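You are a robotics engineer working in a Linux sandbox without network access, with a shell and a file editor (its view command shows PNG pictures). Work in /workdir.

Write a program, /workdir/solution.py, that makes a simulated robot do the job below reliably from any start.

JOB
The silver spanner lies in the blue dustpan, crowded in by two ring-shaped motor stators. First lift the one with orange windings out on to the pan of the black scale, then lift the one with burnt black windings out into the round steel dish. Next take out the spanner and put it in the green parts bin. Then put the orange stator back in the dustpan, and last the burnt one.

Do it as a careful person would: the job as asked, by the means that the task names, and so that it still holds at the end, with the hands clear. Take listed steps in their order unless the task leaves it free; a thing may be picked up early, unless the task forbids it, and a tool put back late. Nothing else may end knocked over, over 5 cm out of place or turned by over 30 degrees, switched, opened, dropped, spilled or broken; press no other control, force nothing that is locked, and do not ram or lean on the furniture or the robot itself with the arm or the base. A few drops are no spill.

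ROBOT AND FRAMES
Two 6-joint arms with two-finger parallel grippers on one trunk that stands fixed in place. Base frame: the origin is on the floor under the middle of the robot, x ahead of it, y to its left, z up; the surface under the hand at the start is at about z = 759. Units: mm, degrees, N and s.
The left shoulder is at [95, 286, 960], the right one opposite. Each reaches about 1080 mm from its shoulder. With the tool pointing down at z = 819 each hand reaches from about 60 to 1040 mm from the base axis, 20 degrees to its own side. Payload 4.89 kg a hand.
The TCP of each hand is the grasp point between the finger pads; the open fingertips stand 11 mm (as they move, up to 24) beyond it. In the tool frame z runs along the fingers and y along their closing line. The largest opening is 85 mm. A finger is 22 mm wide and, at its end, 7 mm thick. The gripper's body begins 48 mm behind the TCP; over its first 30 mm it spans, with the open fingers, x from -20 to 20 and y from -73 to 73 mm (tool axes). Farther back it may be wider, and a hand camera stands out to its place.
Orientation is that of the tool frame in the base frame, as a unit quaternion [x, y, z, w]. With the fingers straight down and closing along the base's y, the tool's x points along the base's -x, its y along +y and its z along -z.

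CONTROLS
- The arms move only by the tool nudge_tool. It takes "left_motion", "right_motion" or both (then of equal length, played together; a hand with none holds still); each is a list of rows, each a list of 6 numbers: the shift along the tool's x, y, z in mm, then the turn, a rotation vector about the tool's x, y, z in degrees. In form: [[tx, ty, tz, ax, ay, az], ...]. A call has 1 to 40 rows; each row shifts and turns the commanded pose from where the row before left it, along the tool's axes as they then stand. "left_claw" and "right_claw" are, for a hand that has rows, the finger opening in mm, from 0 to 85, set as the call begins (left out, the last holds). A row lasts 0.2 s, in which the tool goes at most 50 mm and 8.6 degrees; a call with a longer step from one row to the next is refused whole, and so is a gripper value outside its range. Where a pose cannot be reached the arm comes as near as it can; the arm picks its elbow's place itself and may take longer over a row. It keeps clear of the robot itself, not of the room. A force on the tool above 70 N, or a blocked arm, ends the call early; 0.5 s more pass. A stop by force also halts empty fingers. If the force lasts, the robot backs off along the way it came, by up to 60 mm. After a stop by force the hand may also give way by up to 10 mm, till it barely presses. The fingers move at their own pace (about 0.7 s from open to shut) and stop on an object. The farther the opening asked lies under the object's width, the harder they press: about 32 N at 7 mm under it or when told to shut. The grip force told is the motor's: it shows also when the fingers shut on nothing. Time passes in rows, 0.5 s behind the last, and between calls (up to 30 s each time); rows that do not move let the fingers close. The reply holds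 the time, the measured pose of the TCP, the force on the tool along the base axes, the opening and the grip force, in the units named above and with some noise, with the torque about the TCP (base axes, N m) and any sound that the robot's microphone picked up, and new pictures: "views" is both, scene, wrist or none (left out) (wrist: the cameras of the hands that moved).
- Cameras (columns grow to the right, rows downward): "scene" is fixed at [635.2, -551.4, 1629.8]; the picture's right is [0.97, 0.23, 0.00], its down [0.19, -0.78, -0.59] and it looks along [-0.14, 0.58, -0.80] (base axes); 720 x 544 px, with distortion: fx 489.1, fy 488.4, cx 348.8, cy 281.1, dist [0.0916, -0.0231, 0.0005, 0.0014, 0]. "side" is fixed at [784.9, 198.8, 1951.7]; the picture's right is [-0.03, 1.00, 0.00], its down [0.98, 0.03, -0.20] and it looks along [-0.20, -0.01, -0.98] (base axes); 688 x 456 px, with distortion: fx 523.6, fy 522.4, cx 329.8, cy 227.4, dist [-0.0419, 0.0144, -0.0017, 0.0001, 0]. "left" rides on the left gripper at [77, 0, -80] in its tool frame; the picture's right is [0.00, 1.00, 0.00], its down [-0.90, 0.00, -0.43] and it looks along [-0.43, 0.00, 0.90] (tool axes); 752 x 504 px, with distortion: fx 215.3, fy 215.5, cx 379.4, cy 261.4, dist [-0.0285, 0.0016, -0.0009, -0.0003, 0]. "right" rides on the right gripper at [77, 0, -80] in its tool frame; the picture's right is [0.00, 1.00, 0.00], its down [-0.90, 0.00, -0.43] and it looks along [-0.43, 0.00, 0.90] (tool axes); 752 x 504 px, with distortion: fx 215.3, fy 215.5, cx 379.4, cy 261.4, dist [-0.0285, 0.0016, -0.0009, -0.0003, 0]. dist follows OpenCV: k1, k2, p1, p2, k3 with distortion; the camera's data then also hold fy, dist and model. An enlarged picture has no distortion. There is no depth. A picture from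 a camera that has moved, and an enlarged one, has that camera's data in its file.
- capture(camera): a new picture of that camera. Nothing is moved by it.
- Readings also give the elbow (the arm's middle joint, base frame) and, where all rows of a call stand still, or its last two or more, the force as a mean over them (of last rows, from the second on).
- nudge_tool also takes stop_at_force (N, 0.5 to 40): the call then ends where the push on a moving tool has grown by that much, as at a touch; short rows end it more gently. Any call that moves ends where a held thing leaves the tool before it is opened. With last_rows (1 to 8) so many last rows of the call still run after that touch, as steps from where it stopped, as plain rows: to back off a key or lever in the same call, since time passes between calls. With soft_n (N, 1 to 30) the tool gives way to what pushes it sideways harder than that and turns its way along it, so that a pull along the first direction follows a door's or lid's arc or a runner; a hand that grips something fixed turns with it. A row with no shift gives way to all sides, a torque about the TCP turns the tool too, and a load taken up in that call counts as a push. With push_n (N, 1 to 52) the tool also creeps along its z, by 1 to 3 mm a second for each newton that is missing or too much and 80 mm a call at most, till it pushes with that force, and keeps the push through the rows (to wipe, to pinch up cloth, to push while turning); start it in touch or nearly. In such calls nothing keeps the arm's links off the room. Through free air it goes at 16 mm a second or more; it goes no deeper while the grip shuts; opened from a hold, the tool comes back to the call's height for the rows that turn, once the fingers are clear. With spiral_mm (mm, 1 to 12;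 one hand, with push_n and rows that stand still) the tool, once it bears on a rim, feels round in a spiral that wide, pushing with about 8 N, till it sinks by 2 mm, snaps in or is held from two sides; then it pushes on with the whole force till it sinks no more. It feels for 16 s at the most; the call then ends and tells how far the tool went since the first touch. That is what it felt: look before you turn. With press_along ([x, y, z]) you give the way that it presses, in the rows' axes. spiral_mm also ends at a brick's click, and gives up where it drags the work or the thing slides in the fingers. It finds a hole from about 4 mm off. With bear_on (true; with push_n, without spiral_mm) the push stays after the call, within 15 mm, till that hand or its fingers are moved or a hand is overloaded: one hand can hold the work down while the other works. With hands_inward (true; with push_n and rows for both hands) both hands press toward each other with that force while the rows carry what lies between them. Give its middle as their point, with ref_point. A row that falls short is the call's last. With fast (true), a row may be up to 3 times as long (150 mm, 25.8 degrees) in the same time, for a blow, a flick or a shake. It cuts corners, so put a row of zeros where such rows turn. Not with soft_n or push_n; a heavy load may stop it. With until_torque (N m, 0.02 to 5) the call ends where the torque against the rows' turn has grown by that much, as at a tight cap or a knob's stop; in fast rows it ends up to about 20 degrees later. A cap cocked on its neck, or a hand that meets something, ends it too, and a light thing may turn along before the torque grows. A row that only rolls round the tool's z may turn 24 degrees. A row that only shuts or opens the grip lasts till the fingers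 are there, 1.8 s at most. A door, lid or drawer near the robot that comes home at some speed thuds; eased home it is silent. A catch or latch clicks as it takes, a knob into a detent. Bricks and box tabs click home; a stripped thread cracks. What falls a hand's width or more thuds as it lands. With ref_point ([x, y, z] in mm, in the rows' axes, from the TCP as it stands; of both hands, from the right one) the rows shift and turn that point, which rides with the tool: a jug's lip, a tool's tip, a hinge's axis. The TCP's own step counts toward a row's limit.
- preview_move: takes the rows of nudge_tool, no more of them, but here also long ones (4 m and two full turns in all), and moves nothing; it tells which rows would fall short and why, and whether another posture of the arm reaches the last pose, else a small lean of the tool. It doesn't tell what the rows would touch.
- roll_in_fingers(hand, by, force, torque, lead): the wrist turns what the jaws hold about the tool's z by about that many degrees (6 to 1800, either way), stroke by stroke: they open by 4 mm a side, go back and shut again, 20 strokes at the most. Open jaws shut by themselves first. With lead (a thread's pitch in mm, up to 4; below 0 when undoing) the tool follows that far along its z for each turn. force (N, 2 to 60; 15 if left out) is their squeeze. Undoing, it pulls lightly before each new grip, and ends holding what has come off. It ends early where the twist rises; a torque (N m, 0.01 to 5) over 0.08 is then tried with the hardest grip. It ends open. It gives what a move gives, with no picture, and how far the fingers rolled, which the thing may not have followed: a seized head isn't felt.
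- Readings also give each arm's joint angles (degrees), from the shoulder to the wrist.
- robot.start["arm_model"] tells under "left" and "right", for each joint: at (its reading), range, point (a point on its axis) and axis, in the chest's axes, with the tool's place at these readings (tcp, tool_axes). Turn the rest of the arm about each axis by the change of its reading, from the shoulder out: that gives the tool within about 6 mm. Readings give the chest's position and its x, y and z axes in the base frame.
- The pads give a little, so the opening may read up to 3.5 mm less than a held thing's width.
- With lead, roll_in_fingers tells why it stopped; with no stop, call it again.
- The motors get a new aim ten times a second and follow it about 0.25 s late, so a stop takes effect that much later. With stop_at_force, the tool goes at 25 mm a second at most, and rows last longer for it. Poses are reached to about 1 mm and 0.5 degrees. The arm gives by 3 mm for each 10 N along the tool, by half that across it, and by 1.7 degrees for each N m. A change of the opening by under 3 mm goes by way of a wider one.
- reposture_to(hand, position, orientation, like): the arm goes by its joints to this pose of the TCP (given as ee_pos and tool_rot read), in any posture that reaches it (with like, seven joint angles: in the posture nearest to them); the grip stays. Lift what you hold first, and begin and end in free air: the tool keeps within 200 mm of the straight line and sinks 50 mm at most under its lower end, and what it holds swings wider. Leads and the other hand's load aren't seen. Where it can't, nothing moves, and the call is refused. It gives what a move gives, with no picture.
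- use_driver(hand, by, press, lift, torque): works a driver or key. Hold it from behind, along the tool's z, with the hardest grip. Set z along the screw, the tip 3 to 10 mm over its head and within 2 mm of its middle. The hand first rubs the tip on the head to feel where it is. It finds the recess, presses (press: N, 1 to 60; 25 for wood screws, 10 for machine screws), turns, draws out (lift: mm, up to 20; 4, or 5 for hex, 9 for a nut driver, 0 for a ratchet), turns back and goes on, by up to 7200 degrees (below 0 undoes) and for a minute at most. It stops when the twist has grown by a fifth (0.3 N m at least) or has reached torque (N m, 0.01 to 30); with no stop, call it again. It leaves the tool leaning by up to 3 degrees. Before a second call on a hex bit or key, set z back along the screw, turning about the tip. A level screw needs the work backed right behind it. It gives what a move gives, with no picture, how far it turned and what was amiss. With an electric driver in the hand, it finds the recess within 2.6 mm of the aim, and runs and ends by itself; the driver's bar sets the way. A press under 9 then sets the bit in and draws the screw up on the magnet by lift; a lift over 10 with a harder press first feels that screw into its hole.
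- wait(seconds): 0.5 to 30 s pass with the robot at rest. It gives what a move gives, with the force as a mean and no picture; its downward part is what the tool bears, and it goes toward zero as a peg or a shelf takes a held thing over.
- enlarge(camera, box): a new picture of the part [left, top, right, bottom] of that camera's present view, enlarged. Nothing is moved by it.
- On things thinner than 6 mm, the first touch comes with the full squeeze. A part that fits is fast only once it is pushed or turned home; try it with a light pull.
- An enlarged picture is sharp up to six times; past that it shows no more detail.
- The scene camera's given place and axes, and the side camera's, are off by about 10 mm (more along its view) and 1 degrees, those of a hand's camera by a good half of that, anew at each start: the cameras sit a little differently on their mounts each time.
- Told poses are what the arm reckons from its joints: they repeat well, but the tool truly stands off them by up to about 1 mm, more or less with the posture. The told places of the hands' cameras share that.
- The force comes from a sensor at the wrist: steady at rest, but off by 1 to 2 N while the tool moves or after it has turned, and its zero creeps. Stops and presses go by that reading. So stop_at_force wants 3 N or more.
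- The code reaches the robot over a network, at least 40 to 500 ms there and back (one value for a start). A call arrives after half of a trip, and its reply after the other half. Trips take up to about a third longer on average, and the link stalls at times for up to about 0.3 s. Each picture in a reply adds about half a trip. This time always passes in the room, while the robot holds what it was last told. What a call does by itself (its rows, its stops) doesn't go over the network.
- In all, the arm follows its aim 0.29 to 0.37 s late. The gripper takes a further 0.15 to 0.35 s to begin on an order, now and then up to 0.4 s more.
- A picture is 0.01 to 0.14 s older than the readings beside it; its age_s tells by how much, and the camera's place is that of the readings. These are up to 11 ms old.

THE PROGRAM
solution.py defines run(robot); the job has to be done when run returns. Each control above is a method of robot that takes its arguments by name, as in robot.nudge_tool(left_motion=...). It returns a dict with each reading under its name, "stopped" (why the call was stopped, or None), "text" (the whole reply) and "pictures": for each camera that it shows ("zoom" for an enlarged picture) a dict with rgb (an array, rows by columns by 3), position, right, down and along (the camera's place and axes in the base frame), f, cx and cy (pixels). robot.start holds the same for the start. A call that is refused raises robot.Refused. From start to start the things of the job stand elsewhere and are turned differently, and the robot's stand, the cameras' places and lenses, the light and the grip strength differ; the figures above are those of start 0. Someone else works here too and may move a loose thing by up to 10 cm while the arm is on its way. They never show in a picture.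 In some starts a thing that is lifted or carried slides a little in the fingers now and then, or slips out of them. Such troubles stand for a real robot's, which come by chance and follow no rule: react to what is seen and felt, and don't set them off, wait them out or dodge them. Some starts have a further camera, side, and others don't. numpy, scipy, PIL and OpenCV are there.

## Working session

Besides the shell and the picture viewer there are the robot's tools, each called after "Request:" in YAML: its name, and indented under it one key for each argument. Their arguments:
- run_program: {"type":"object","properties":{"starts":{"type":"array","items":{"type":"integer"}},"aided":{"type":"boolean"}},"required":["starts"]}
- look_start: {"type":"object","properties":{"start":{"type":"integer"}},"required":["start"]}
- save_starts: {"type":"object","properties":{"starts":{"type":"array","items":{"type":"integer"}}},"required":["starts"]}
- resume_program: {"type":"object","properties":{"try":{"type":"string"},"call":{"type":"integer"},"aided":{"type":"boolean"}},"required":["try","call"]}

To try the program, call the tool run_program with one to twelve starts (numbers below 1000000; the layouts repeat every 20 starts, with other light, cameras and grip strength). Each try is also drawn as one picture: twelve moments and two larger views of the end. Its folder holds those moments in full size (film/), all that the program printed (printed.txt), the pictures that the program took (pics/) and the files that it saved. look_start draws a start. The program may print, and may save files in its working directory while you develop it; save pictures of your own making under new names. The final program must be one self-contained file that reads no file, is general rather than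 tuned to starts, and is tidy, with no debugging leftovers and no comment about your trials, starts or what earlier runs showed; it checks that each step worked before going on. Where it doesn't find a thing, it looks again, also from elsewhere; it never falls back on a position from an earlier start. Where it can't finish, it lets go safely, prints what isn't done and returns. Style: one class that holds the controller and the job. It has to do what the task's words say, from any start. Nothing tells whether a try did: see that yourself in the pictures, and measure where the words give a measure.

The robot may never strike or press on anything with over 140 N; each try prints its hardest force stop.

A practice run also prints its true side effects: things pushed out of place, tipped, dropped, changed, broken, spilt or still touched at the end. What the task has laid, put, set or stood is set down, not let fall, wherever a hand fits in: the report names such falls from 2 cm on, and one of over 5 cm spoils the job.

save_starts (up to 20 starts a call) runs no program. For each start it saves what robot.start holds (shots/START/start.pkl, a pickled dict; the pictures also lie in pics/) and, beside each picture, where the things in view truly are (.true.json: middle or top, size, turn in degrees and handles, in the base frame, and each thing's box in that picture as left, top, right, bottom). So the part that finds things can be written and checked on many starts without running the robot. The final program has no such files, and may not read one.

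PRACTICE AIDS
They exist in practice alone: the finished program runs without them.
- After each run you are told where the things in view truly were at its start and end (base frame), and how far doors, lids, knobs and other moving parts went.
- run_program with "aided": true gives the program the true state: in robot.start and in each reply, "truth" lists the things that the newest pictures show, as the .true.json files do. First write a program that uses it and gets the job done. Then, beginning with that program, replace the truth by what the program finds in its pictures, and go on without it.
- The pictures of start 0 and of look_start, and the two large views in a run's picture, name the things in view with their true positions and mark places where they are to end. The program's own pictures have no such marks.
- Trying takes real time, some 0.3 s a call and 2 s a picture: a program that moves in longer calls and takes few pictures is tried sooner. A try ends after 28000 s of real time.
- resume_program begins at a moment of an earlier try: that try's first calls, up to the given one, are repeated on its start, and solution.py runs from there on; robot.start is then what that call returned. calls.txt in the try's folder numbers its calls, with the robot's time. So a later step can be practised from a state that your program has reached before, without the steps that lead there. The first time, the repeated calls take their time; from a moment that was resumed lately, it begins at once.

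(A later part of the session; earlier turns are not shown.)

```bash
cd /workdir && ls && ls src dev && wc -l src/* && cat dev/build.sh
```

```text
dev
pics
runs
shots
solution.py
src
start0
view
dev:
aided1.py
base.py
baseq.py
build.sh
cal2.py
calib.py
inj_drop.py
lib.py
logs.py
meas.py
mosaic.py
t_grip.py
t_plan.py
truth_tab.py
wrap.py

src:
p1_geom.py
p2_models.py
p3_vision.py
p4_calib.py
p5_job.py
  115 src/p1_geom.py
  157 src/p2_models.py
  190 src/p3_vision.py
   54 src/p4_calib.py
  590 src/p5_job.py
 1106 total
#!/bin/bash
# build.sh [final|dev] [extra file]
cd /workdir; cat src/p*.py > /tmp/sol.py
if [ "$1" != final ]; then cat dev/wrap.py $2 >> /tmp/sol.py; fi
python -m py_compile /tmp/sol.py && cp /tmp/sol.py solution.py && wc -l solution.py
```

```bash
cd /workdir && cat src/p1* src/p2*
```

```text
"""Clear a spanner out of a dustpan from between two motor stators, and put the stators back.

Every thing is found by laying a wire model of its edges over pictures from the hand cameras.
The same models, as sets of boxes, keep the hands clear of the things. Units: mm, degrees, N.
"""
import itertools
from types import SimpleNamespace as Record

import cv2
import numpy as np
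from scipy import fft, ndimage
from scipy.optimize import least_squares
from scipy.spatial.transform import Rotation

BENCH = 759.0
X, Y, Z = np.eye(3)
FINGERS_DOWN = np.diag([-1.0, 1.0, -1.0])


# ---------------------------------------------------------------- geometry

def unit(v):
    return v / np.maximum(np.linalg.norm(v, axis=-1, keepdims=True), 1e-9)


def wrap(angle, period=360.0):
    return (angle + period / 2) % period - period / 2


def turn(vector):
    """The rotation matrix of a rotation vector in degrees."""
    return cv2.Rodrigues(np.radians(np.asarray(vector, float)))[0]


def turn_vector(rot):
    return Rotation.from_matrix(rot).as_rotvec(degrees=True)


def heading(v):
    return float(np.degrees(np.arctan2(v[1], v[0])))


def slope(axis):
    """The angle between an axis and the vertical."""
    return float(np.degrees(np.arccos(min(1.0, abs(axis[2])))))


def pose(pos, rot=np.eye(3)):
    return Record(pos=np.array(pos, float), rot=np.array(rot, float))


def to_world(frame, points):
    return frame.pos + np.asarray(points, float) @ frame.rot.T


def to_local(frame, points):
    return (np.asarray(points, float) - frame.pos) @ frame.rot


def compose(frame, inner):
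    return pose(to_world(frame, inner.pos), frame.rot @ inner.rot)


def relative(frame, other):
    return pose(to_local(frame, other.pos), frame.rot.T @ other.rot)


def shifted(frame, offset):
    return pose(frame.pos + offset, frame.rot)


def box(xs, ys, zs, rot=np.eye(3)):
    """A box between the given bounds, then turned about the origin."""
    bounds = np.array([xs, ys, zs], float)
    return Record(pos=rot @ bounds.mean(1), rot=rot, half=abs(bounds[:, 1] - bounds[:, 0]) / 2)


def enlarged(b, margin):
    return Record(pos=b.pos, rot=b.rot, half=b.half + margin)


def placed(frame, boxes):
    return [Record(half=b.half, **vars(compose(frame, b))) for b in boxes]


def corners(b):
    return to_world(b, np.array(list(itertools.product((-1, 1), repeat=3))) * b.half)


def distance_to(boxes, points):
    """The least signed distance from any of the points to any of the boxes."""
    least = np.inf
    centre = points.mean(0)
    radius = np.linalg.norm(points - centre, axis=1).max()
    for b in boxes:
        if np.linalg.norm(np.maximum(abs(to_local(b, centre)) - b.half, 0)) - radius < least:
            excess = abs(to_local(b, points)) - b.half
            least = min(least, (np.linalg.norm(np.maximum(excess, 0), axis=1) + np.minimum(excess.max(1), 0)).min())
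    return float(least)


def hidden_by(boxes, eye, points, skin=4.0):
    """Which points have one of the boxes between them and the eye."""
    hidden = np.zeros(len(points), bool)
    end = 1 - skin / np.linalg.norm(points - eye, axis=1)
    for b in boxes:
        start = to_local(b, eye)
        rays = to_local(b, points) - start
        rays[abs(rays) < 1e-9] = 1e-9
        core = np.maximum(b.half - 1.0, 0.3)
        first, second = (-core - start) / rays, (core - start) / rays
        enter, leave = np.minimum(first, second).max(1), np.maximum(first, second).min(1)
        hidden |= (enter < leave) & (enter < end) & (leave > 0)
    return hidden


# ---------------------------------------------------------------- shapes of the things and of the hand

def line(points, step, radius=0.0):
    """Edge samples (point, tangent, radius) along a polyline; with a radius, both flanks of a tube."""
    points = np.array(points, float)
    along = np.r_[0, np.cumsum(np.linalg.norm(np.diff(points, axis=0), axis=1))]
    count = max(1, round(along[-1] / step))
    at = (np.arange(count) + 0.5) * along[-1] / count
    piece = np.searchsorted(along, at) - 1
    tangents = unit(points[piece + 1] - points[piece])
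    samples = points[piece] + tangents * (at - along[piece])[:, None]
    return np.vstack([np.column_stack([samples, tangents, np.full(count, r)]) for r in {radius, -radius}])


def arc(x, y, z, r, start=0, end=360):
    angles = np.radians(np.linspace(start, end, 61))
    return np.column_stack([x + r * np.cos(angles), y + r * np.sin(angles), np.full(61, z)])


def rectangle(x0, x1, y0, y1, z):
    return [(x0, y0, z), (x1, y0, z), (x1, y1, z), (x0, y1, z), (x0, y0, z)]


def grid(xs, ys, z):
    return np.array([(x, y, z) for x in xs for y in ys], float)


def holder(edges, solids, patches, period, cell, middle, room, seat_turn):
    """A thing that stands on the bench and takes others in. edges: what shows as lines; solids: boxes, the
    floor first; patches: (colour, points); period: the turn after which it looks the same; cell: the grain at
    which to search for it; middle, room: where a thing's middle is in it, and by how much it may be off in x
    and y; seat_turn: a thing may be set in it turned by any multiple of this."""
    stance = Record(edges=np.vstack(edges), patches=patches, rot=np.eye(3), height=0.0, period=period, cell=cell)
    return Record(edges=stance.edges, solids=solids, patches=patches, period=period, stances=[stance], loose=False, rest=0.0,
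                  in_view=0.3, middle=np.array(middle, float), room=np.array(room, float), seat_turn=seat_turn)


def part(edges, solids, patches, stances, in_view, tilt_axes, rest, width):
    """A thing to be carried. stances: ways it may lie, the flat one first, as (rotation, height over the bench,
    period); in_view: the share of its edges that a good view shows; tilt_axes: about which it may lie askew;
    rest: the height of its origin over what it lies flat on; width: across the faces that are gripped."""
    edges, grown = np.vstack(edges), [enlarged(b, 2) for b in solids]

    def from_above(rot, height, period):
        def upper(points):
            return ~hidden_by(grown, rot[2] * 1000, points, skin=8)
        shown = edges[upper(edges[:, :3])]
        return Record(edges=np.column_stack([shown[:, :3] @ rot.T, shown[:, 3:6] @ rot.T, shown[:, 6]]),
                      patches=[(colour, points[upper(points)] @ rot.T) for colour, points in patches],
                      rot=rot, height=height, period=period, cell=2.0)

    return Record(edges=edges, solids=solids, patches=patches, period=stances[0][2], loose=True, rest=rest, width=width,
                  stances=[from_above(*stance) for stance in stances], in_view=in_view, tilt_axes=tilt_axes)


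def scale_shape():
    """x points away from the display."""
    outline = np.vstack([arc(88 * sx, 63 * sy, 18, 22, a, a + 90)
                         for sx, sy, a in ((1, 1, 0), (-1, 1, 90), (-1, -1, 180), (1, -1, 270))])
    return holder([line(np.vstack([outline, outline[:1]]), 7), line(rectangle(-98, -73, -30, 30, 18), 4)],
                  [box((-110, 110), (-85, 85), (0, 18))], [("dark", grid(range(-55, 100, 25), range(-70, 71, 28), 18))],
                  period=360, cell=4.0, middle=(18, 0, 18), room=(28, 28), seat_turn=90)


def dustpan_shape():
    """y points along the handle; the origin is the middle of the floor."""
    edges = [line([(-122, 83, 48), (122, 83, 48)], 7), line([(-120, -133, 1), (120, -133, 1)], 7),
             line([(-120, -89, 3), (120, -89, 3)], 7), line([(0, 95, 42), (0, 200, 52)], 7, 11.5)]
    solids = [box((-122, 122), (-133, 83), (0, 3)), box((-123, 123), (74, 84), (0, 48)),
              box((-13, 13), (84, 150), (0, 60)), box((-13, 13), (150, 210), (0, 64))]
    for side in (-1, 1):
        edges.append(line([(122 * side, 83, 48), (122 * side, 31, 48), (121 * side, -125, 4)], 7))
        solids += [box((119 * side, 123 * side), (y0, y1), (0, top))
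                   for y0, y1, top in ((0, 83, 48), (-45, 0, 37), (-90, -45, 24), (-125, -90, 12))]
    blue = np.vstack([grid(range(-100, 101, 40), (-70, -50, 55), 3), grid((0,), range(100, 200, 10), 48)])
    return holder(edges, solids, [("blue", blue), ("dark", grid(range(-100, 101, 20), (-110,), 1))],
                  period=360, cell=5.0, middle=(0, 0, 3), room=(85, 46), seat_turn=90)


def dish_shape():
    solids = [box((-45, 45), (-45, 45), (0, 13.5))]
    for spoke in (turn(Z * angle) for angle in range(0, 360, 20)):
        solids += [box((68, 75), (-13, 13), (28, 42), spoke), box((62, 72), (-12, 12), (0, 28), spoke)]
    return holder([line(arc(0, 0, 41, 73.7), 5), line(arc(0, 0, 14, 62), 7)], solids, [],
                  period=0, cell=3.0, middle=(0, 0, 13.5), room=(28, 28), seat_turn=15)


def bin_shape():
    """x points to the low, open end."""
    edges = [line([(115, -74, 124), (-116, -74, 124), (-116, 74, 124), (115, 74, 124)], 8),
             line(rectangle(-113, 113, -69, 69, 2), 10), line([(118, -70, 62), (118, 70, 62)], 10)]
    solids = [box((-113, 113), (-69, 69), (0, 3)), box((-117, -110), (-75, 75), (0, 125)), box((111, 119), (-72, 72), (0, 62))]
    for side in (-1, 1):
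        edges += [line([(113 * end, 69 * side, 0), (116 * end, 74 * side, 124)], 10) for end in (-1, 1)]
        solids += [box((-117, 117), (68 * side, 73 * side), (0, 70)), box((-117, 117), (71 * side, 75 * side), (70, 125))]
    return holder(edges, solids, [("green", grid(range(-90, 91, 36), (-45, 0, 45), 58))],
                  period=360, cell=5.0, middle=(0, 0, 3), room=(95, 64), seat_turn=180)


def stator_shape():
    """A square stack with a ring of windings on either face; z runs through the bore."""
    edges, solids = [line(arc(0, 0, z, 27.3), 5, 4.4) for z in (19, -19)], []
    for quarter in (turn(Z * angle) for angle in (0, 90, 180, 270)):
        for z in (7, -7):
            edges += [line(np.vstack([(36.5, -24, z), arc(0, 0, z, 43.8, 33.6, 56.4)]) @ quarter.T, 2.5),
                      line(arc(27.8, 27.8, z, 2.2) @ quarter.T, 2)]
        solids += [box((22, 36.5), (-27, 27), (-7, 7), quarter), box((22, 43), (-9, 9), (-7, 7), quarter @ turn(Z * 45))]
    solids += [box((23, 31), (-12, 12), (-23, 23), turn(Z * angle)) for angle in range(0, 360, 45)]
    windings = np.vstack([arc(0, 0, z, radius)[1::2] for z in (20, -20) for radius in (25.5, 27.3, 29)])
    stances = [(np.eye(3), 30, 90), (np.eye(3), 65, 90), (turn(X * 73), 40, 360), (turn(X * 90), 40, 180)]
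    stances += [(turn(X * tilt) @ turn(Z * spin), 45, 360) for tilt in (22, 45) for spin in (0, 45)]
    return part(edges, solids, [("warm", windings)], stances, in_view=0.45, tilt_axes=[X, Y], rest=23.4, width=73.0)


def spanner_shape():
    """x points from the jaw to the ring."""
    edges = [line(arc(76, 0, 4.3, 10.3), 2.5), line(arc(76, 0, 4.3, 6.8), 2.5), line(arc(-73, 0, 3, 14.7, -125, 125), 2.5)]
    for side in (-1, 1):
        edges.append(line([(x, half * side, 1) for x, half in ((-60, 8.8), (-45, 7.2), (-9, 6.5), (48, 5.6), (64, 6.2))], 5))
    solids = [box((-60, 66), (-7, 7), (-2, 2)), box((-87, -60), (-14, 14), (-3, 3)), box((66, 87), (-10, 10), (-4, 4))]
    stances = [(turn(Y * tilt), height, 360) for tilt, height in
               ((0, 12), (0, 45), (0, 70), (15, 28), (-15, 28), (20, 55), (-20, 55), (40, 65), (-40, 65))]
    return part(edges, solids, [], stances, in_view=0.7, tilt_axes=[Y], rest=5.3, width=13.6)


SHAPES = {"scale": scale_shape(), "dustpan": dustpan_shape(), "dish": dish_shape(), "bin": bin_shape(),
          "orange stator": stator_shape(), "burnt stator": stator_shape(), "spanner": spanner_shape()}


def fingertip(opening):
    """How far the fingertips stand beyond the TCP: they swing forward as they close."""
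    link = 57.2
    return 24.0 - link + np.sqrt(link ** 2 - (opening / 2 - 6) ** 2)


def hand_solids(opening):
    """The fingers (first eight boxes), the gripper's body and its camera, in the tool frame."""
    tip, gap = fingertip(opening), opening / 2
    boxes = []
    for side in (-1, 1):
        boxes += [box((-11, 11), (gap * side, (gap + 7) * side), (tip - 37, tip)),
                  box((-11, 11), (gap * side, (gap + 14) * side), (tip - 40, tip - 6)),
                  box((-19, 19), (gap * 0.8 * side, (gap + 20 + 0.12 * opening) * side), (tip - 62, tip - 38)),
                  box((-19, 19), (0, (62 + 0.12 * opening) * side), (-95, tip - 62))]
    return boxes + [box((-34, 34), (-38, 38), (-290, -92)), box((-55, -30), (-17, 17), (-120, -80)),
                    box((30, 96), (-15, 15), (-130, -82))]


def surface_points(boxes, step=11.0):
    """Points along the edges and across the faces of boxes."""
    points = []
    for b in boxes:
        cells = np.array(list(itertools.product(*(np.linspace(-1, 1, 2 + min(int(2 * h / step), 5)) for h in b.half))))
        points.append(to_world(b, cells[abs(cells).max(1) == 1] * b.half))
    return np.vstack(points)
```

```bash
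cd /workdir && cat src/p3* src/p4*
```

```text
# ---------------------------------------------------------------- vision

def make_view(picture, mount=np.zeros(6), cover=()):
    """A picture with its camera. mount: how the camera sits off its told place; cover: boxes that ride with it."""
    told = pose(picture["position"], Rotation.from_matrix(
        np.column_stack([picture["right"], picture["down"], picture["along"]])).as_matrix())
    view = compose(told, pose(mount[:3], turn(mount[3:])))
    view.told, view.rgb = told, np.ascontiguousarray(picture["rgb"])
    view.focus = np.array([picture["f"], picture.get("fy", picture["f"])])
    view.centre = np.array([picture["cx"], picture["cy"]])
    view.lens = np.array(picture.get("dist", np.zeros(5)), float)
    view.clear = np.zeros(view.rgb.shape[:2], np.uint8)
    view.clear[2:-2, 2:-2] = 1
    for b in cover:
        points = surface_points([enlarged(b, 2)], 30)
        points = points[to_local(view, points)[:, 2] > 15]
        if len(points) > 2:
            cv2.fillConvexPoly(view.clear, cv2.convexHull(project(view, points).astype(np.int32)), 0)
    view.gain = 215 / max(np.percentile(view.rgb[::4, ::4].max(2)[view.clear[::4, ::4] > 0], 92), 90)
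    view.edges = edge_field(view.rgb, view.gain)
    view.grain = max(0.7, 3 * np.sqrt(np.percentile(np.linalg.norm(view.edges[::4, ::4], axis=2), 30)))
    return view


def project(view, points):
    local = to_local(view, points)
    depth = np.maximum(local[..., 2], 1.0)
    x, y = local[..., 0] / depth, local[..., 1] / depth
    k1, k2, p1, p2, k3 = view.lens[:5]
    r2 = np.minimum(x * x + y * y, 6.0)
    radial = 1 + r2 * (k1 + r2 * (k2 + r2 * k3))
    bent = np.stack([x * radial + 2 * p1 * x * y + p2 * (r2 + 2 * x * x),
                     y * radial + 2 * p2 * x * y + p1 * (r2 + 2 * y * y)], -1)
    return np.clip(bent * view.focus + view.centre, -5000, 5000).astype(np.float32)


def sample(image, pixels, method=cv2.INTER_LINEAR):
    """The image's values at a list or a table of pixels; zero outside it."""
    table = pixels.reshape(len(pixels), -1, 2)
    return cv2.remap(image, table, None, method).reshape(pixels.shape[:-1] + image.shape[2:])


def edge_field(rgb, gain):
    """Per pixel, the squared colour gradient as a vector at twice its angle, so that its sign drops out."""
    lab = cv2.GaussianBlur(cv2.cvtColor(np.clip(rgb * np.float32(gain / 255), 0, 1), cv2.COLOR_RGB2Lab), (0, 0), 0.8)
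    dx, dy = (cv2.Sobel(lab, cv2.CV_32F, i, 1 - i, scale=1 / 8) for i in (1, 0))
    return np.dstack([(dx * dx - dy * dy).sum(2), 2 * (dx * dy).sum(2)])


def colour_mask(colour, rgb, gain):
    r, g, b = np.moveaxis(rgb * np.float32(gain), -1, 0)
    if colour == "dark":
        return (np.maximum(r, b) < 105) & (b - r < 35) & (g - r < 20)
    if colour == "blue":
        return b - r > 0.25 * (b + 15)
    if colour == "green":
        return g - np.maximum(r, b) > 0.13 * (g + 15)
    if colour == "warm":
        return (r - b > 0.28 * (r + 12)) & (r > g)
    return (r - g > 30) & (r - g > g - b)     # copper


def level_map(view, area, z, cell):
    """The picture laid on the level z, rows along x and columns along y, and where it shows that level."""
    xs, ys = np.meshgrid(np.arange(area[0], area[1], cell), np.arange(area[2], area[3], cell), indexing="ij")
    pixels = project(view, np.dstack([xs, ys, np.full(xs.shape, z)]))
    stride = np.median(np.linalg.norm(np.diff(pixels[::8], axis=1), axis=2))
    image = cv2.GaussianBlur(view.rgb, (0, 0), min(0.4 * stride, 5)) if stride > 1.5 else view.rgb
    return sample(image, pixels), sample(view.clear, pixels, cv2.INTER_NEAREST)


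def search(stance, view, area, count):
    """The likeliest poses of a thing in a stance within the area, from one view."""
    cell, z = stance.cell, BENCH + stance.height
    radius = np.linalg.norm(stance.edges[:, :2], axis=1).max() + cell * 3
    pad = int(radius / cell)
    wide = (area[0] - pad * cell, area[1] + pad * cell, area[2] - pad * cell, area[3] + pad * cell)
    edges = stance.edges[abs(stance.edges[:, 5]) < 0.5]
    points = edges[:, :3] + np.cross(edges[:, 3:6], Z) * edges[:, 6:]
    normals = np.exp(-2j * np.arctan2(edges[:, 3], -edges[:, 4])) / len(edges)
    band = max(8.0, 4 * cell)
    layers = []
    for key in np.unique(np.round(points[:, 2] / band)):
        chosen = np.round(points[:, 2] / band) == key
        layers.append((None, points[chosen], normals[chosen]))
    layers += [(colour, spots, np.full(len(spots), 0.35 / len(spots) / len(stance.patches))) for colour, spots in stance.patches]
    spectra = []
    for colour, spots, _ in layers:
        rgb, clear = level_map(view, wide, z + spots[:, 2].mean(), cell)
        if colour:
            evidence = colour_mask(colour, rgb, view.gain)
        else:
            field = edge_field(rgb, view.gain)
            power = np.linalg.norm(field, axis=2)
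            evidence = (-field[..., 0] + 1j * field[..., 1]) / (0.5 * power + 0.7 * cv2.GaussianBlur(power, (0, 0), 2.5) + 2)
        rows, columns = evidence.shape
        size = (fft.next_fast_len(rows), fft.next_fast_len(columns))
        spectra.append(fft.fft2((evidence * cv2.erode(clear, np.ones((5, 5), np.uint8))).astype(np.complex64), size))
    best, best_yaw = np.full(size, -np.inf), np.zeros(size)
    for yaw in np.linspace(0, stance.period, max(1, int(np.radians(stance.period) * radius / cell / 2.2)), endpoint=False):
        total = 0
        for (colour, spots, weights), spectrum in zip(layers, spectra):
            cells = np.round(spots @ turn(Z * yaw).T / cell).astype(int)
            kernel = np.zeros(size, np.complex64)
            np.add.at(kernel, (-cells[:, 0], -cells[:, 1]), weights * (1 if colour else np.exp(-2j * np.radians(yaw))))
            total = total + spectrum * fft.fft2(kernel)
        score = fft.ifft2(total).real
        best_yaw[score > best] = yaw
        best = np.maximum(best, score)
    best, best_yaw = best[pad:rows - pad, pad:columns - pad], best_yaw[pad:rows - pad, pad:columns - pad]
    peaks = np.argwhere(best == ndimage.maximum_filter(best, 5))
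    peaks = peaks[np.argsort(-best[tuple(peaks.T)])[:count]]
    return [pose([area[0] + i * cell, area[2] + j * cell, z], turn(Z * best_yaw[i, j]) @ stance.rot) for i, j in peaks]


def match_edges(view, points, tangents, radii, reach):
    """For each edge sample: its normal across the line of sight, how far along it the picture has a like edge
    (within about the reach), and how plain that edge is, from 0 to 1."""
    normals = unit(np.cross(tangents, points - view.pos))
    points = points + normals * radii[:, None]
    pixel = np.linalg.norm(points - view.pos, axis=1).mean() / view.focus[0]
    reach = max(reach, 0.8 * pixel)
    steps = np.linspace(-2 * reach, 2 * reach, 2 * int(np.clip(3 * reach / pixel, 6, 40)) + 1)
    run = project(view, points + tangents) - project(view, points)
    across = 2 * np.arctan2(run[:, 0], -run[:, 1])
    field = sample(view.edges, project(view, points[:, None] + steps[:, None] * normals[:, None]))
    along = field[..., 0] * np.cos(across)[:, None] + field[..., 1] * np.sin(across)[:, None]
    strength = np.sqrt(np.maximum(along, 0))
    before, here, after = strength[:, :-2], strength[:, 1:-1], strength[:, 2:]
    aligned = (along > 0.75 * np.linalg.norm(field, axis=2))[:, 1:-1]
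    plain = ((here > before) & (here >= after) & aligned) * here ** 2 / (here ** 2 + view.grain ** 2)
    plain = plain * np.exp(-0.5 * (steps[1:-1] / reach) ** 2)
    pick = (np.arange(len(points)), (plain * here ** 0.25).argmax(1))
    bend = np.minimum(before[pick] - 2 * here[pick] + after[pick], -1e-6)
    offsets = steps[1:-1][pick[1]] + np.clip((before[pick] - after[pick]) / (2 * bend), -0.5, 0.5) * (steps[1] - steps[0])
    return normals, offsets, plain[pick]


def visible_edges(model, frame, view, others):
    points = to_world(frame, model.edges[:, :3])
    shown = sample(view.clear, project(view, points), cv2.INTER_NEAREST) > 0
    flanks = points + unit(np.cross(model.edges[:, 3:6] @ frame.rot.T, points - view.pos)) * model.edges[:, 6:] * 1.4
    return model.edges[shown & ~hidden_by(placed(frame, model.solids) + list(others), view.pos, flanks)]


def fit(model, frame, views, others, reach, askew=False):
    """Draw a model on to the edges in the views; its height and tilt stay unless it may lie askew. The result
    has a quality: how well the pictures bear out its visible edges, and less if most edges are hidden."""
    frame = pose(frame.pos, frame.rot)
    lever = np.linalg.norm(model.edges[:, :3], axis=1).mean()
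    reaches = [r for r in (10, 6, 6, 4, 4, 2.5, 2.5, 1.6, 1.2, 1.0, 1.0) if r <= reach]
    for index, reach in enumerate(reaches):
        if index % 3 == 0:
            shown = [(view, visible_edges(model, frame, view, others)) for view in views]
            shown = [(view, edges) for view, edges in shown if len(edges) > 5]
        if not shown:
            return Record(quality=0.0, **vars(frame))
        shifts = np.array([X, Y, Z] if askew else [X, Y])
        turns = np.array([Z * (model.period > 0)] + [frame.rot @ axis for axis in (model.tilt_axes if askew else [])]) / lever
        rows, offsets, plain = [], [], []
        for view, edges in shown:
            points = to_world(frame, edges[:, :3])
            normals, offset, weight = match_edges(view, points, edges[:, 3:6] @ frame.rot.T, edges[:, 6], reach)
            rows.append(np.hstack([normals @ shifts.T, np.cross(points - frame.pos, normals) @ turns.T]))
            offsets.append(offset)
            plain.append(weight)
        rows, offsets, plain = np.vstack(rows), np.concatenate(offsets), np.concatenate(plain)
        weights = plain
        for _ in range(3):
            step = np.linalg.solve(rows.T @ (rows * weights[:, None]) + 0.1 * np.eye(rows.shape[1]), rows.T @ (offsets * weights))
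            weights = plain / (1 + ((offsets - rows @ step) / (0.5 * reach)) ** 2)
        frame = pose(frame.pos + step[:len(shifts)] @ shifts, turn(np.degrees(step[len(shifts):] @ turns)) @ frame.rot)
    share = max(len(edges) for _, edges in shown) / len(model.edges)
    return Record(quality=float(plain.mean()) * min(1.0, share / model.in_view), **vars(frame))


def best_of(fits):
    return max(fits, key=lambda found: found.quality)


def colour_share(colour, points, views, others=()):
    """The share of the visible points that have this colour."""
    hits = []
    for view in views:
        pixels = project(view, points)
        shown = (sample(view.clear, pixels, cv2.INTER_NEAREST) > 0) & ~hidden_by(others, view.pos, points)
        hits += list(colour_mask(colour, sample(view.rgb, pixels), view.gain)[shown])
    return float(np.mean(hits)) if hits else 0.0



def match_patches(first, second, window):
    """Cells of two grey maps (each with its mask) that show the same detail: rows of (i, j, i, j)."""
    half, pairs = 8, []
    mask = first[1] & second[1]
    spots = cv2.goodFeaturesToTrack(first[0], 250, 0.01, 6, mask=mask, blockSize=7)
    for j, i in [] if spots is None else spots[:, 0].astype(int):
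        span = half + window
        if min(i, j, mask.shape[0] - 1 - i, mask.shape[1] - 1 - j) < span:
            continue
        likeness = cv2.matchTemplate(second[0][i - span:i + span + 1, j - span:j + span + 1],
                                     first[0][i - half:i + half + 1, j - half:j + half + 1], cv2.TM_CCOEFF_NORMED)
        a, b = np.unravel_index(likeness.argmax(), likeness.shape)
        if likeness[a, b] < 0.8 or min(a, b) == 0 or max(a, b) == 2 * window:
            continue
        top = likeness[a - 1:a + 2, b - 1:b + 2]
        twist = (top[2, 2] + top[0, 0] - top[2, 0] - top[0, 2]) / 4
        bend = np.array([[top[2, 1] + top[0, 1] - 2 * top[1, 1], twist], [twist, top[1, 2] + top[1, 0] - 2 * top[1, 1]]])
        if np.linalg.eigvalsh(bend)[1] < -0.01:
            fine = np.linalg.solve(bend, [(top[2, 1] - top[0, 1]) / 2, (top[1, 2] - top[1, 0]) / 2])
            pairs.append((i, j, i + a - window - fine[0], j + b - window - fine[1]))
    return np.array(pairs).reshape(-1, 4)


def remounted(view, mount):
    return Record(**{**vars(view), **vars(compose(view.told, pose(mount[:3], turn(mount[3:]))))})


def calibrate(views, area):
    """How a hand's camera sits off its told place, and how many details bear that out: with the right
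    answer, the lines of sight to one detail from two poses of the hand meet."""
    z, cell, mount = BENCH + 20, 1.5, np.zeros(6)

    def sight_lines(view, cells):
        return to_local(view, np.column_stack([area[0] + cells[:, 0] * cell, area[2] + cells[:, 1] * cell, np.full(len(cells), z)]))

    def gaps(trial):
        eyes = [remounted(view, trial) for view in views]
        return np.concatenate([unit(np.cross(first @ eyes[a].rot.T, second @ eyes[b].rot.T)) @ (eyes[b].pos - eyes[a].pos)
                               for a, b, first, second in pairs])

    for window, tolerances in ((22, (4, 1.5)), (14, (1.5, 0.6))):
        views = [remounted(view, mount) for view in views]
        maps = [(cv2.GaussianBlur(cv2.cvtColor(rgb, cv2.COLOR_RGB2GRAY).astype(np.float32), (0, 0), 0.8),
                 cv2.erode(clear, np.ones((17, 17), np.uint8))) for rgb, clear in (level_map(view, area, z, cell) for view in views)]
        pairs = []
        for a, b in itertools.combinations(range(len(views)), 2):
            cells = match_patches(maps[a], maps[b], window)
            pairs.append((a, b, sight_lines(views[a], cells[:, :2]), sight_lines(views[b], cells[:, 2:])))
        for tolerance in tolerances:
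            mount = least_squares(lambda trial: np.r_[gaps(trial), trial / [20, 20, 20, 2, 2, 2]], mount,
                                  loss="cauchy", f_scale=tolerance).x
    return mount, int((abs(gaps(mount)) < 0.8).sum())
```

```bash
cd /workdir && sed -n 1,300p src/p5*
```

```text
# ---------------------------------------------------------------- paths

def hand_turned(facing=0.0, lean=0.0):
    """Fingers down, the hand camera looking along the heading `facing`, and the fingers leaning that way."""
    return turn(Z * facing) @ turn(-Y * lean) @ FINGERS_DOWN


def facing_of(tool):
    return wrap(heading(tool.rot[:, 1]) - 90)


def way_out(tool):
    """The steepest direction in which the fingers slide off what is between them."""
    return unit(Z - tool.rot[2, 1] * tool.rot[:, 1])


def at_height(frame, z):
    return pose([frame.pos[0], frame.pos[1], z], frame.rot)


def around(point, reach_x, reach_y=None):
    return (point[0] - reach_x, point[0] + reach_x, point[1] - (reach_y or reach_x), point[1] + (reach_y or reach_x))


def trace(start, goals, step, swing=7.0):
    """Poses from the start through the goals, a step and a swing apart at most. The hand never turns through its back."""
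    poses = []
    for goal in goals:
        first, last = facing_of(start), facing_of(goal)
        base = turn(-Z * first) @ start.rot
        tilt = turn_vector(turn(-Z * last) @ goal.rot @ base.T)
        count = int(np.ceil(max(np.linalg.norm(goal.pos - start.pos) / step, (abs(last - first) + np.linalg.norm(tilt)) / swing) - 1e-3))
        poses += [pose(start.pos + (goal.pos - start.pos) * t, turn(Z * (first + (last - first) * t)) @ turn(tilt * t) @ base)
                  for t in np.arange(1, count + 1) / max(count, 1)]
        start = goal
    return poses


def rows_through(start, poses):
    steps = [relative(before, after) for before, after in zip([start] + poses, poses)]
    return [[float(value) for value in (*step.pos, *turn_vector(step.rot))] for step in steps]


def height_map(boxes, margin, cell=4.0):
    """A function that gives, for points, the height of the tallest box within the margin of each."""
    origin, heights = np.array([200.0, -1000.0]), np.full((int(1000 / cell), int(2200 / cell)), BENCH, np.float32)
    for points in sorted(map(corners, boxes), key=lambda points: points[:, 2].max()):
        cells = np.round((points[:, :2] - origin) / cell).astype(np.int32)
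        cv2.fillConvexPoly(heights, cv2.convexHull(cells[:, ::-1].copy()), float(points[:, 2].max()))
    heights = cv2.dilate(heights, cv2.getStructuringElement(cv2.MORPH_ELLIPSE, (2 * round(margin / cell) + 1,) * 2))
    return lambda points: heights[tuple(np.clip(np.round((points[:, :2] - origin) / cell), 0, np.array(heights.shape) - 1).astype(int).T)]


# ---------------------------------------------------------------- the controller and the job

class SpannerJob:
    STEPS = (("orange stator", "scale"), ("burnt stator", "dish"), ("spanner", "bin"),
             ("orange stator", "dustpan"), ("burnt stator", "dustpan"))
    SIDES = {"right": -1, "left": 1}
    ATTEMPTS = 10
    CRUISE = BENCH + 190      # an empty hand passes over everything at this height
    HOVER = 70                # the last look before a grasp is from this far above it
    WRIST = 242               # from the TCP back to the wrist
    EASY_STRETCH = 785        # from the shoulder to the wrist, with the elbow well bent
    FULL_STRETCH = 820
    AMPLE = 10                # more clearance than this is no better
    FAIR, GOOD = 0.42, 0.62   # qualities of a fit: enough to believe it, and enough to seek no better

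    def __init__(self, robot):
        self.robot = robot
        self.state = dict(robot.start)
        self.mounts = {hand: np.zeros(6) for hand in self.SIDES}
        self.hand = None            # the hand at work; the other one is parked
        self.load = None            # what it holds: its name, its pose in the tool frame and where it was picked
        self.things = {}            # name: pose as last seen
        self.unsure = set(SHAPES)   # things that want a close look before they are relied on
        self.homes = {}             # where the stators lay in the dustpan's frame
        self.front = self.back = None   # between these x the bench is known to be there and the air above it free

    # ------------------------------------------------------------ moving

    def tool(self):
        return pose(self.state[self.hand + "_ee_pos"], Rotation.from_quat(self.state[self.hand + "_tool_rot"]).as_matrix())

    def width(self):
        return float(np.clip(self.state[self.hand + "_width"], 0, 85))

    def move(self, goals, step=42.0, opening=None, rest=0, **options):
        """Go through the goals, then stand still for `rest` rows. False if the move was stopped on the way."""
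        rows = rows_through(self.tool(), trace(self.tool(), goals, step)) + [[0.0] * 6] * rest
        if opening is not None:
            options[self.hand + "_claw"] = float(opening)
        for first in range(0, len(rows), 40):
            self.state.update(self.robot.nudge_tool(**{self.hand + "_motion": rows[first:first + 40]}, **options))
            if self.state["stopped"]:
                return False
        return True

    def arrived(self, goal):
        off = relative(goal, self.tool())
        return np.linalg.norm(off.pos) < 4 and np.linalg.norm(turn_vector(off.rot)) < 3

    def can_follow(self, goals):
        rows = rows_through(self.tool(), trace(self.tool(), goals, 300, 60))
        return "would fall short" not in self.robot.preview_move(**{self.hand + "_motion": rows})["text"]

    def stretch(self, hand, tool):
        """How far the arm has to stretch for a pose."""
        shoulder = np.add(self.robot.start["chest position"], self.robot.start["arm_model"][hand]["point"][0])
        arm = tool.pos - self.WRIST * tool.rot[:, 2] - shoulder
        return float(np.hypot(np.hypot(arm[0], arm[1]) - 100, arm[2]))

    def nearer_hand(self, points):
        """The hand that reaches all the points more easily; the one at work stays while it is nearly as good."""
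        def effort(hand):
            stretch = max(self.stretch(hand, pose([point[0], point[1], self.CRUISE], FINGERS_DOWN)) for point in points)
            return 0 if hand == self.hand and stretch < self.EASY_STRETCH - 60 else stretch
        return min(self.SIDES, key=effort)

    def way_to(self, goal):
        """Way points for the empty hand: up, along the front of the bench, and down."""
        start = self.tool()
        first, last = (at_height(end, max(end.pos[2], self.CRUISE)) for end in (start, goal))
        lane = []
        if abs(first.pos[1] - last.pos[1]) > 160 and self.back is not None:
            lane = [shifted(end, X * min(0, self.back - 120 - end.pos[0])) for end in (first, last)]
        return [first, *lane, last, goal]

    def go_to(self, goal, opening=None):
        return self.move(self.way_to(goal), opening=opening, rest=2) and self.arrived(goal)

    def park(self):
        self.go_to(pose([400, 560 * self.SIDES[self.hand], self.CRUISE + 130], FINGERS_DOWN), opening=85)

    def use(self, hand):
        if hand != self.hand:
            if self.hand:
                self.park()
            self.hand = hand

    # ------------------------------------------------------------ seeing

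    def solids(self, without=()):
        """The boxes of all things that are not in the hand."""
        return [b for name, frame in self.things.items() if name not in without and not (self.load and self.load.name == name)
                for b in placed(frame, SHAPES[name].solids)]

    def view_of(self, picture):
        cover = hand_solids(self.width())[:8]
        if self.load:
            cover += placed(self.load.frame, SHAPES[self.load.name].solids)
        return make_view(picture, self.mounts[self.hand], placed(self.tool(), cover))

    def wide_view(self):
        return self.view_of(self.robot.capture(camera=self.hand)["pictures"][self.hand])

    def close_view(self, wide, point):
        """An enlarged picture of the surroundings of a point."""
        size = np.array(wide.rgb.shape[1::-1])
        half = np.clip(wide.focus[0] * 115 / np.linalg.norm(point - wide.pos) / size[1], 0.1, 0.3) * size
        middle = np.clip(project(wide, point), half, size - half)
        bounds = [int(value) for value in (*(middle - half), *(middle + half))]
        return self.view_of(self.robot.enlarge(camera=self.hand, box=bounds)["pictures"]["zoom"])

    def ground(self, point):
        """The height of the floor of whatever stands at a point, or of the bench."""
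        floors = [b for name, frame in self.things.items() if not SHAPES[name].loose for b in placed(frame, SHAPES[name].solids[:1])]
        return max([BENCH] + [b.pos[2] + b.half[2] for b in floors if (abs(to_local(b, point)) < b.half)[:2].all()])

    def laid_flat(self, name, frame):
        """The pose of a thing at this place and heading when it lies level on what is beneath."""
        model = SHAPES[name]
        z = self.ground(frame.pos) + model.rest if model.loose else BENCH
        return pose([frame.pos[0], frame.pos[1], z], turn(Z * heading(frame.rot[:, 0])))

    def match(self, name, guess, views, others, reach, askew):
        """Fit a thing from a guess. Lying askew has to fit clearly better than lying flat. A wrong colour,
        or lying below the ground, gives no quality."""
        model = SHAPES[name]
        found = fit(model, guess, views, others, reach, askew)
        if askew:
            found.quality = found.quality - 0.04 if found.pos[2] > self.laid_flat(name, found).pos[2] - 3 else 0.0
        for colour, points in model.patches:
            points, cover = to_world(found, points), others + placed(found, model.solids if model.loose else [])
            found.quality *= colour_share(colour, points, views, cover) > 0.4
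            if name.endswith("stator"):
                found.quality *= (colour_share("copper", points, views, cover) > 0.22) == (name == "orange stator")
        return found

    def flat_guesses(self, name, views, area):
        """Where in the area a thing may be lying flat, each on whatever stands there."""
        for view in views:
            for guess in search(SHAPES[name].stances[0], view, area, count=4):
                sight = guess.pos - view.pos
                yield pose(view.pos + sight * (self.laid_flat(name, guess).pos[2] - view.pos[2]) / sight[2], guess.rot)

    def find(self, name, views, area, in_depth=False):
        """Find a thing in the views: where it was last seen, anywhere in the area, and, in depth, lying askew
        or on top of something. True if it was found; then its pose is brought up to date."""
        model, others = SHAPES[name], self.solids(without=[name])

        def improved(best, guesses, askew=False, reach=6 if model.loose else 10):
            return best_of([best] + [self.match(name, guess, views, others, reach, askew) for guess in guesses])

        last = [self.things[name]] if name in self.things else []
        guesses = list(self.flat_guesses(name, views, area)) if area else []
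        best = improved(Record(quality=0.0), guesses + [self.laid_flat(name, frame) if in_depth else frame for frame in last])
        if in_depth:
            best = improved(best, last + ([best] if best.quality else []), askew=True)
            if best.quality < self.GOOD:
                guesses += [guess for stance in model.stances[1:] for view in views for guess in search(stance, view, area, count=3)]
                best = improved(best, guesses, askew=True)
        if best.quality and model.loose:
            nearby = [shifted(best, 2.5 * way) for way in (X, -X, Y, -Y)]
            best = improved(best, nearby, askew=in_depth, reach=2.5)
            if in_depth:
                best = improved(best, [self.laid_flat(name, frame) for frame in nearby], reach=2.5)
        if best.quality < self.FAIR:
            return False
        self.things[name] = best
        return True

    def refresh(self, views, spot, without=()):
        """Follow the things near a spot that ought to show in the views."""
        for name, frame in list(self.things.items()):
            model = SHAPES[name]
            if name in without or (self.load and self.load.name == name):
                continue
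            if np.linalg.norm((frame.pos - spot)[:2]) < (170 if model.loose else 420):
                others = self.solids(without=[name])
                shown = [view for view in views if len(visible_edges(model, frame, view, others)) > model.in_view * len(model.edges)]
                if shown and not (self.find(name, shown, None) and self.things[name].quality > self.GOOD
                                  or self.find(name, shown, around(frame.pos, 130))):
                    self.unsure.add(name)

    def vantage(self, spot, facing, aside):
        """A pose above a spot from which the hand camera sees it well, within easy reach and clear of the back."""
        for lean in (0, 10, 20, 30):
            rot = hand_turned(facing, lean)
            tool = pose(spot + rot[:, 2] * (self.CRUISE - spot[2]) / rot[2, 2] + rot[:, 1] * aside - X * 10, rot)
            overreach = to_world(tool, surface_points(hand_solids(85), 50))[:, 0].max() - max(self.back, spot[0] + 50)
            tool = shifted(tool, -X * max(0, overreach))
            if self.stretch(self.hand, tool) < self.EASY_STRETCH:
                return tool
        return None

    def inspect(self, name, spot, facing):
        """Look at a spot from two sides; if a thing seems to lie a little way off, go there and look again.
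        True once it is seen from right above, a loose thing in enlarged pictures."""
        for _ in range(3):
            spot = np.array([spot[0], spot[1], BENCH + 25])
            self.use(self.nearer_hand([spot]))
            stations = [tool for tool in (self.vantage(spot, facing, aside) for aside in (-45, 45)) if tool]
            wide, close = [], []
            for station in sorted(stations, key=lambda tool: np.linalg.norm(tool.pos - self.tool().pos)):
                if self.go_to(station, opening=85):
                    wide.append(self.wide_view())
                    if SHAPES[name].loose:
                        close.append(self.close_view(wide[-1], spot))
            self.refresh(wide, spot, without=[name])
            in_depth = len(close) == 2
            seen_close = bool(close) and self.find(name, close, around(spot, 110), in_depth)
            if not (seen_close or wide and self.find(name, wide, around(spot, 200, 260), in_depth)):
                return False
            if np.linalg.norm((self.things[name].pos - spot)[:2]) < 45:
                return seen_close or not close
            spot = self.things[name].pos
        return False

    def locate(self, name):
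        """Get a close look at a thing: where it was last seen, and failing that along the bench, from all sides."""
        middle = self.things["dustpan"].pos
        last = self.things[name].pos if name in self.things else middle
        bench = sorted((middle + [-20, y, 0] for y in range(-450, 751, 200)), key=lambda spot: abs(spot[1] - last[1]))
        holders = [frame.pos for other, frame in self.things.items() if SHAPES[name].loose and not SHAPES[other].loose]
        holders.sort(key=lambda spot: np.linalg.norm(spot - last))
        for spot, facing in ([(last, 0), (last, 60), (last, -60)] + [(spot, 0) for spot in holders[:2] + bench]
                             + list(itertools.product(holders, (70, -70)))):
            if self.inspect(name, spot, facing):
                self.unsure.discard(name)
                return True
        print(f"The {name} is nowhere to be seen.")
        return False

    def find_dustpan(self):
        """Get a first idea of where the work is: from the pictures at the start, or else from along the bench."""
        area = (400, 1000, -550, 550)
        sightings = [self.things.pop("dustpan") for picture in self.robot.start["pictures"].values()
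                     if self.find("dustpan", [make_view(picture)], area)]
        if sightings:
            self.things["dustpan"] = best_of(sightings)
        for y in (0, 300, -300):
            if "dustpan" not in self.things:
                self.use("right" if y <= 0 else "left")
                if self.go_to(pose([480, y, self.CRUISE + 150], FINGERS_DOWN)):
                    self.find("dustpan", [self.wide_view()], area)
        return "dustpan" in self.things
```

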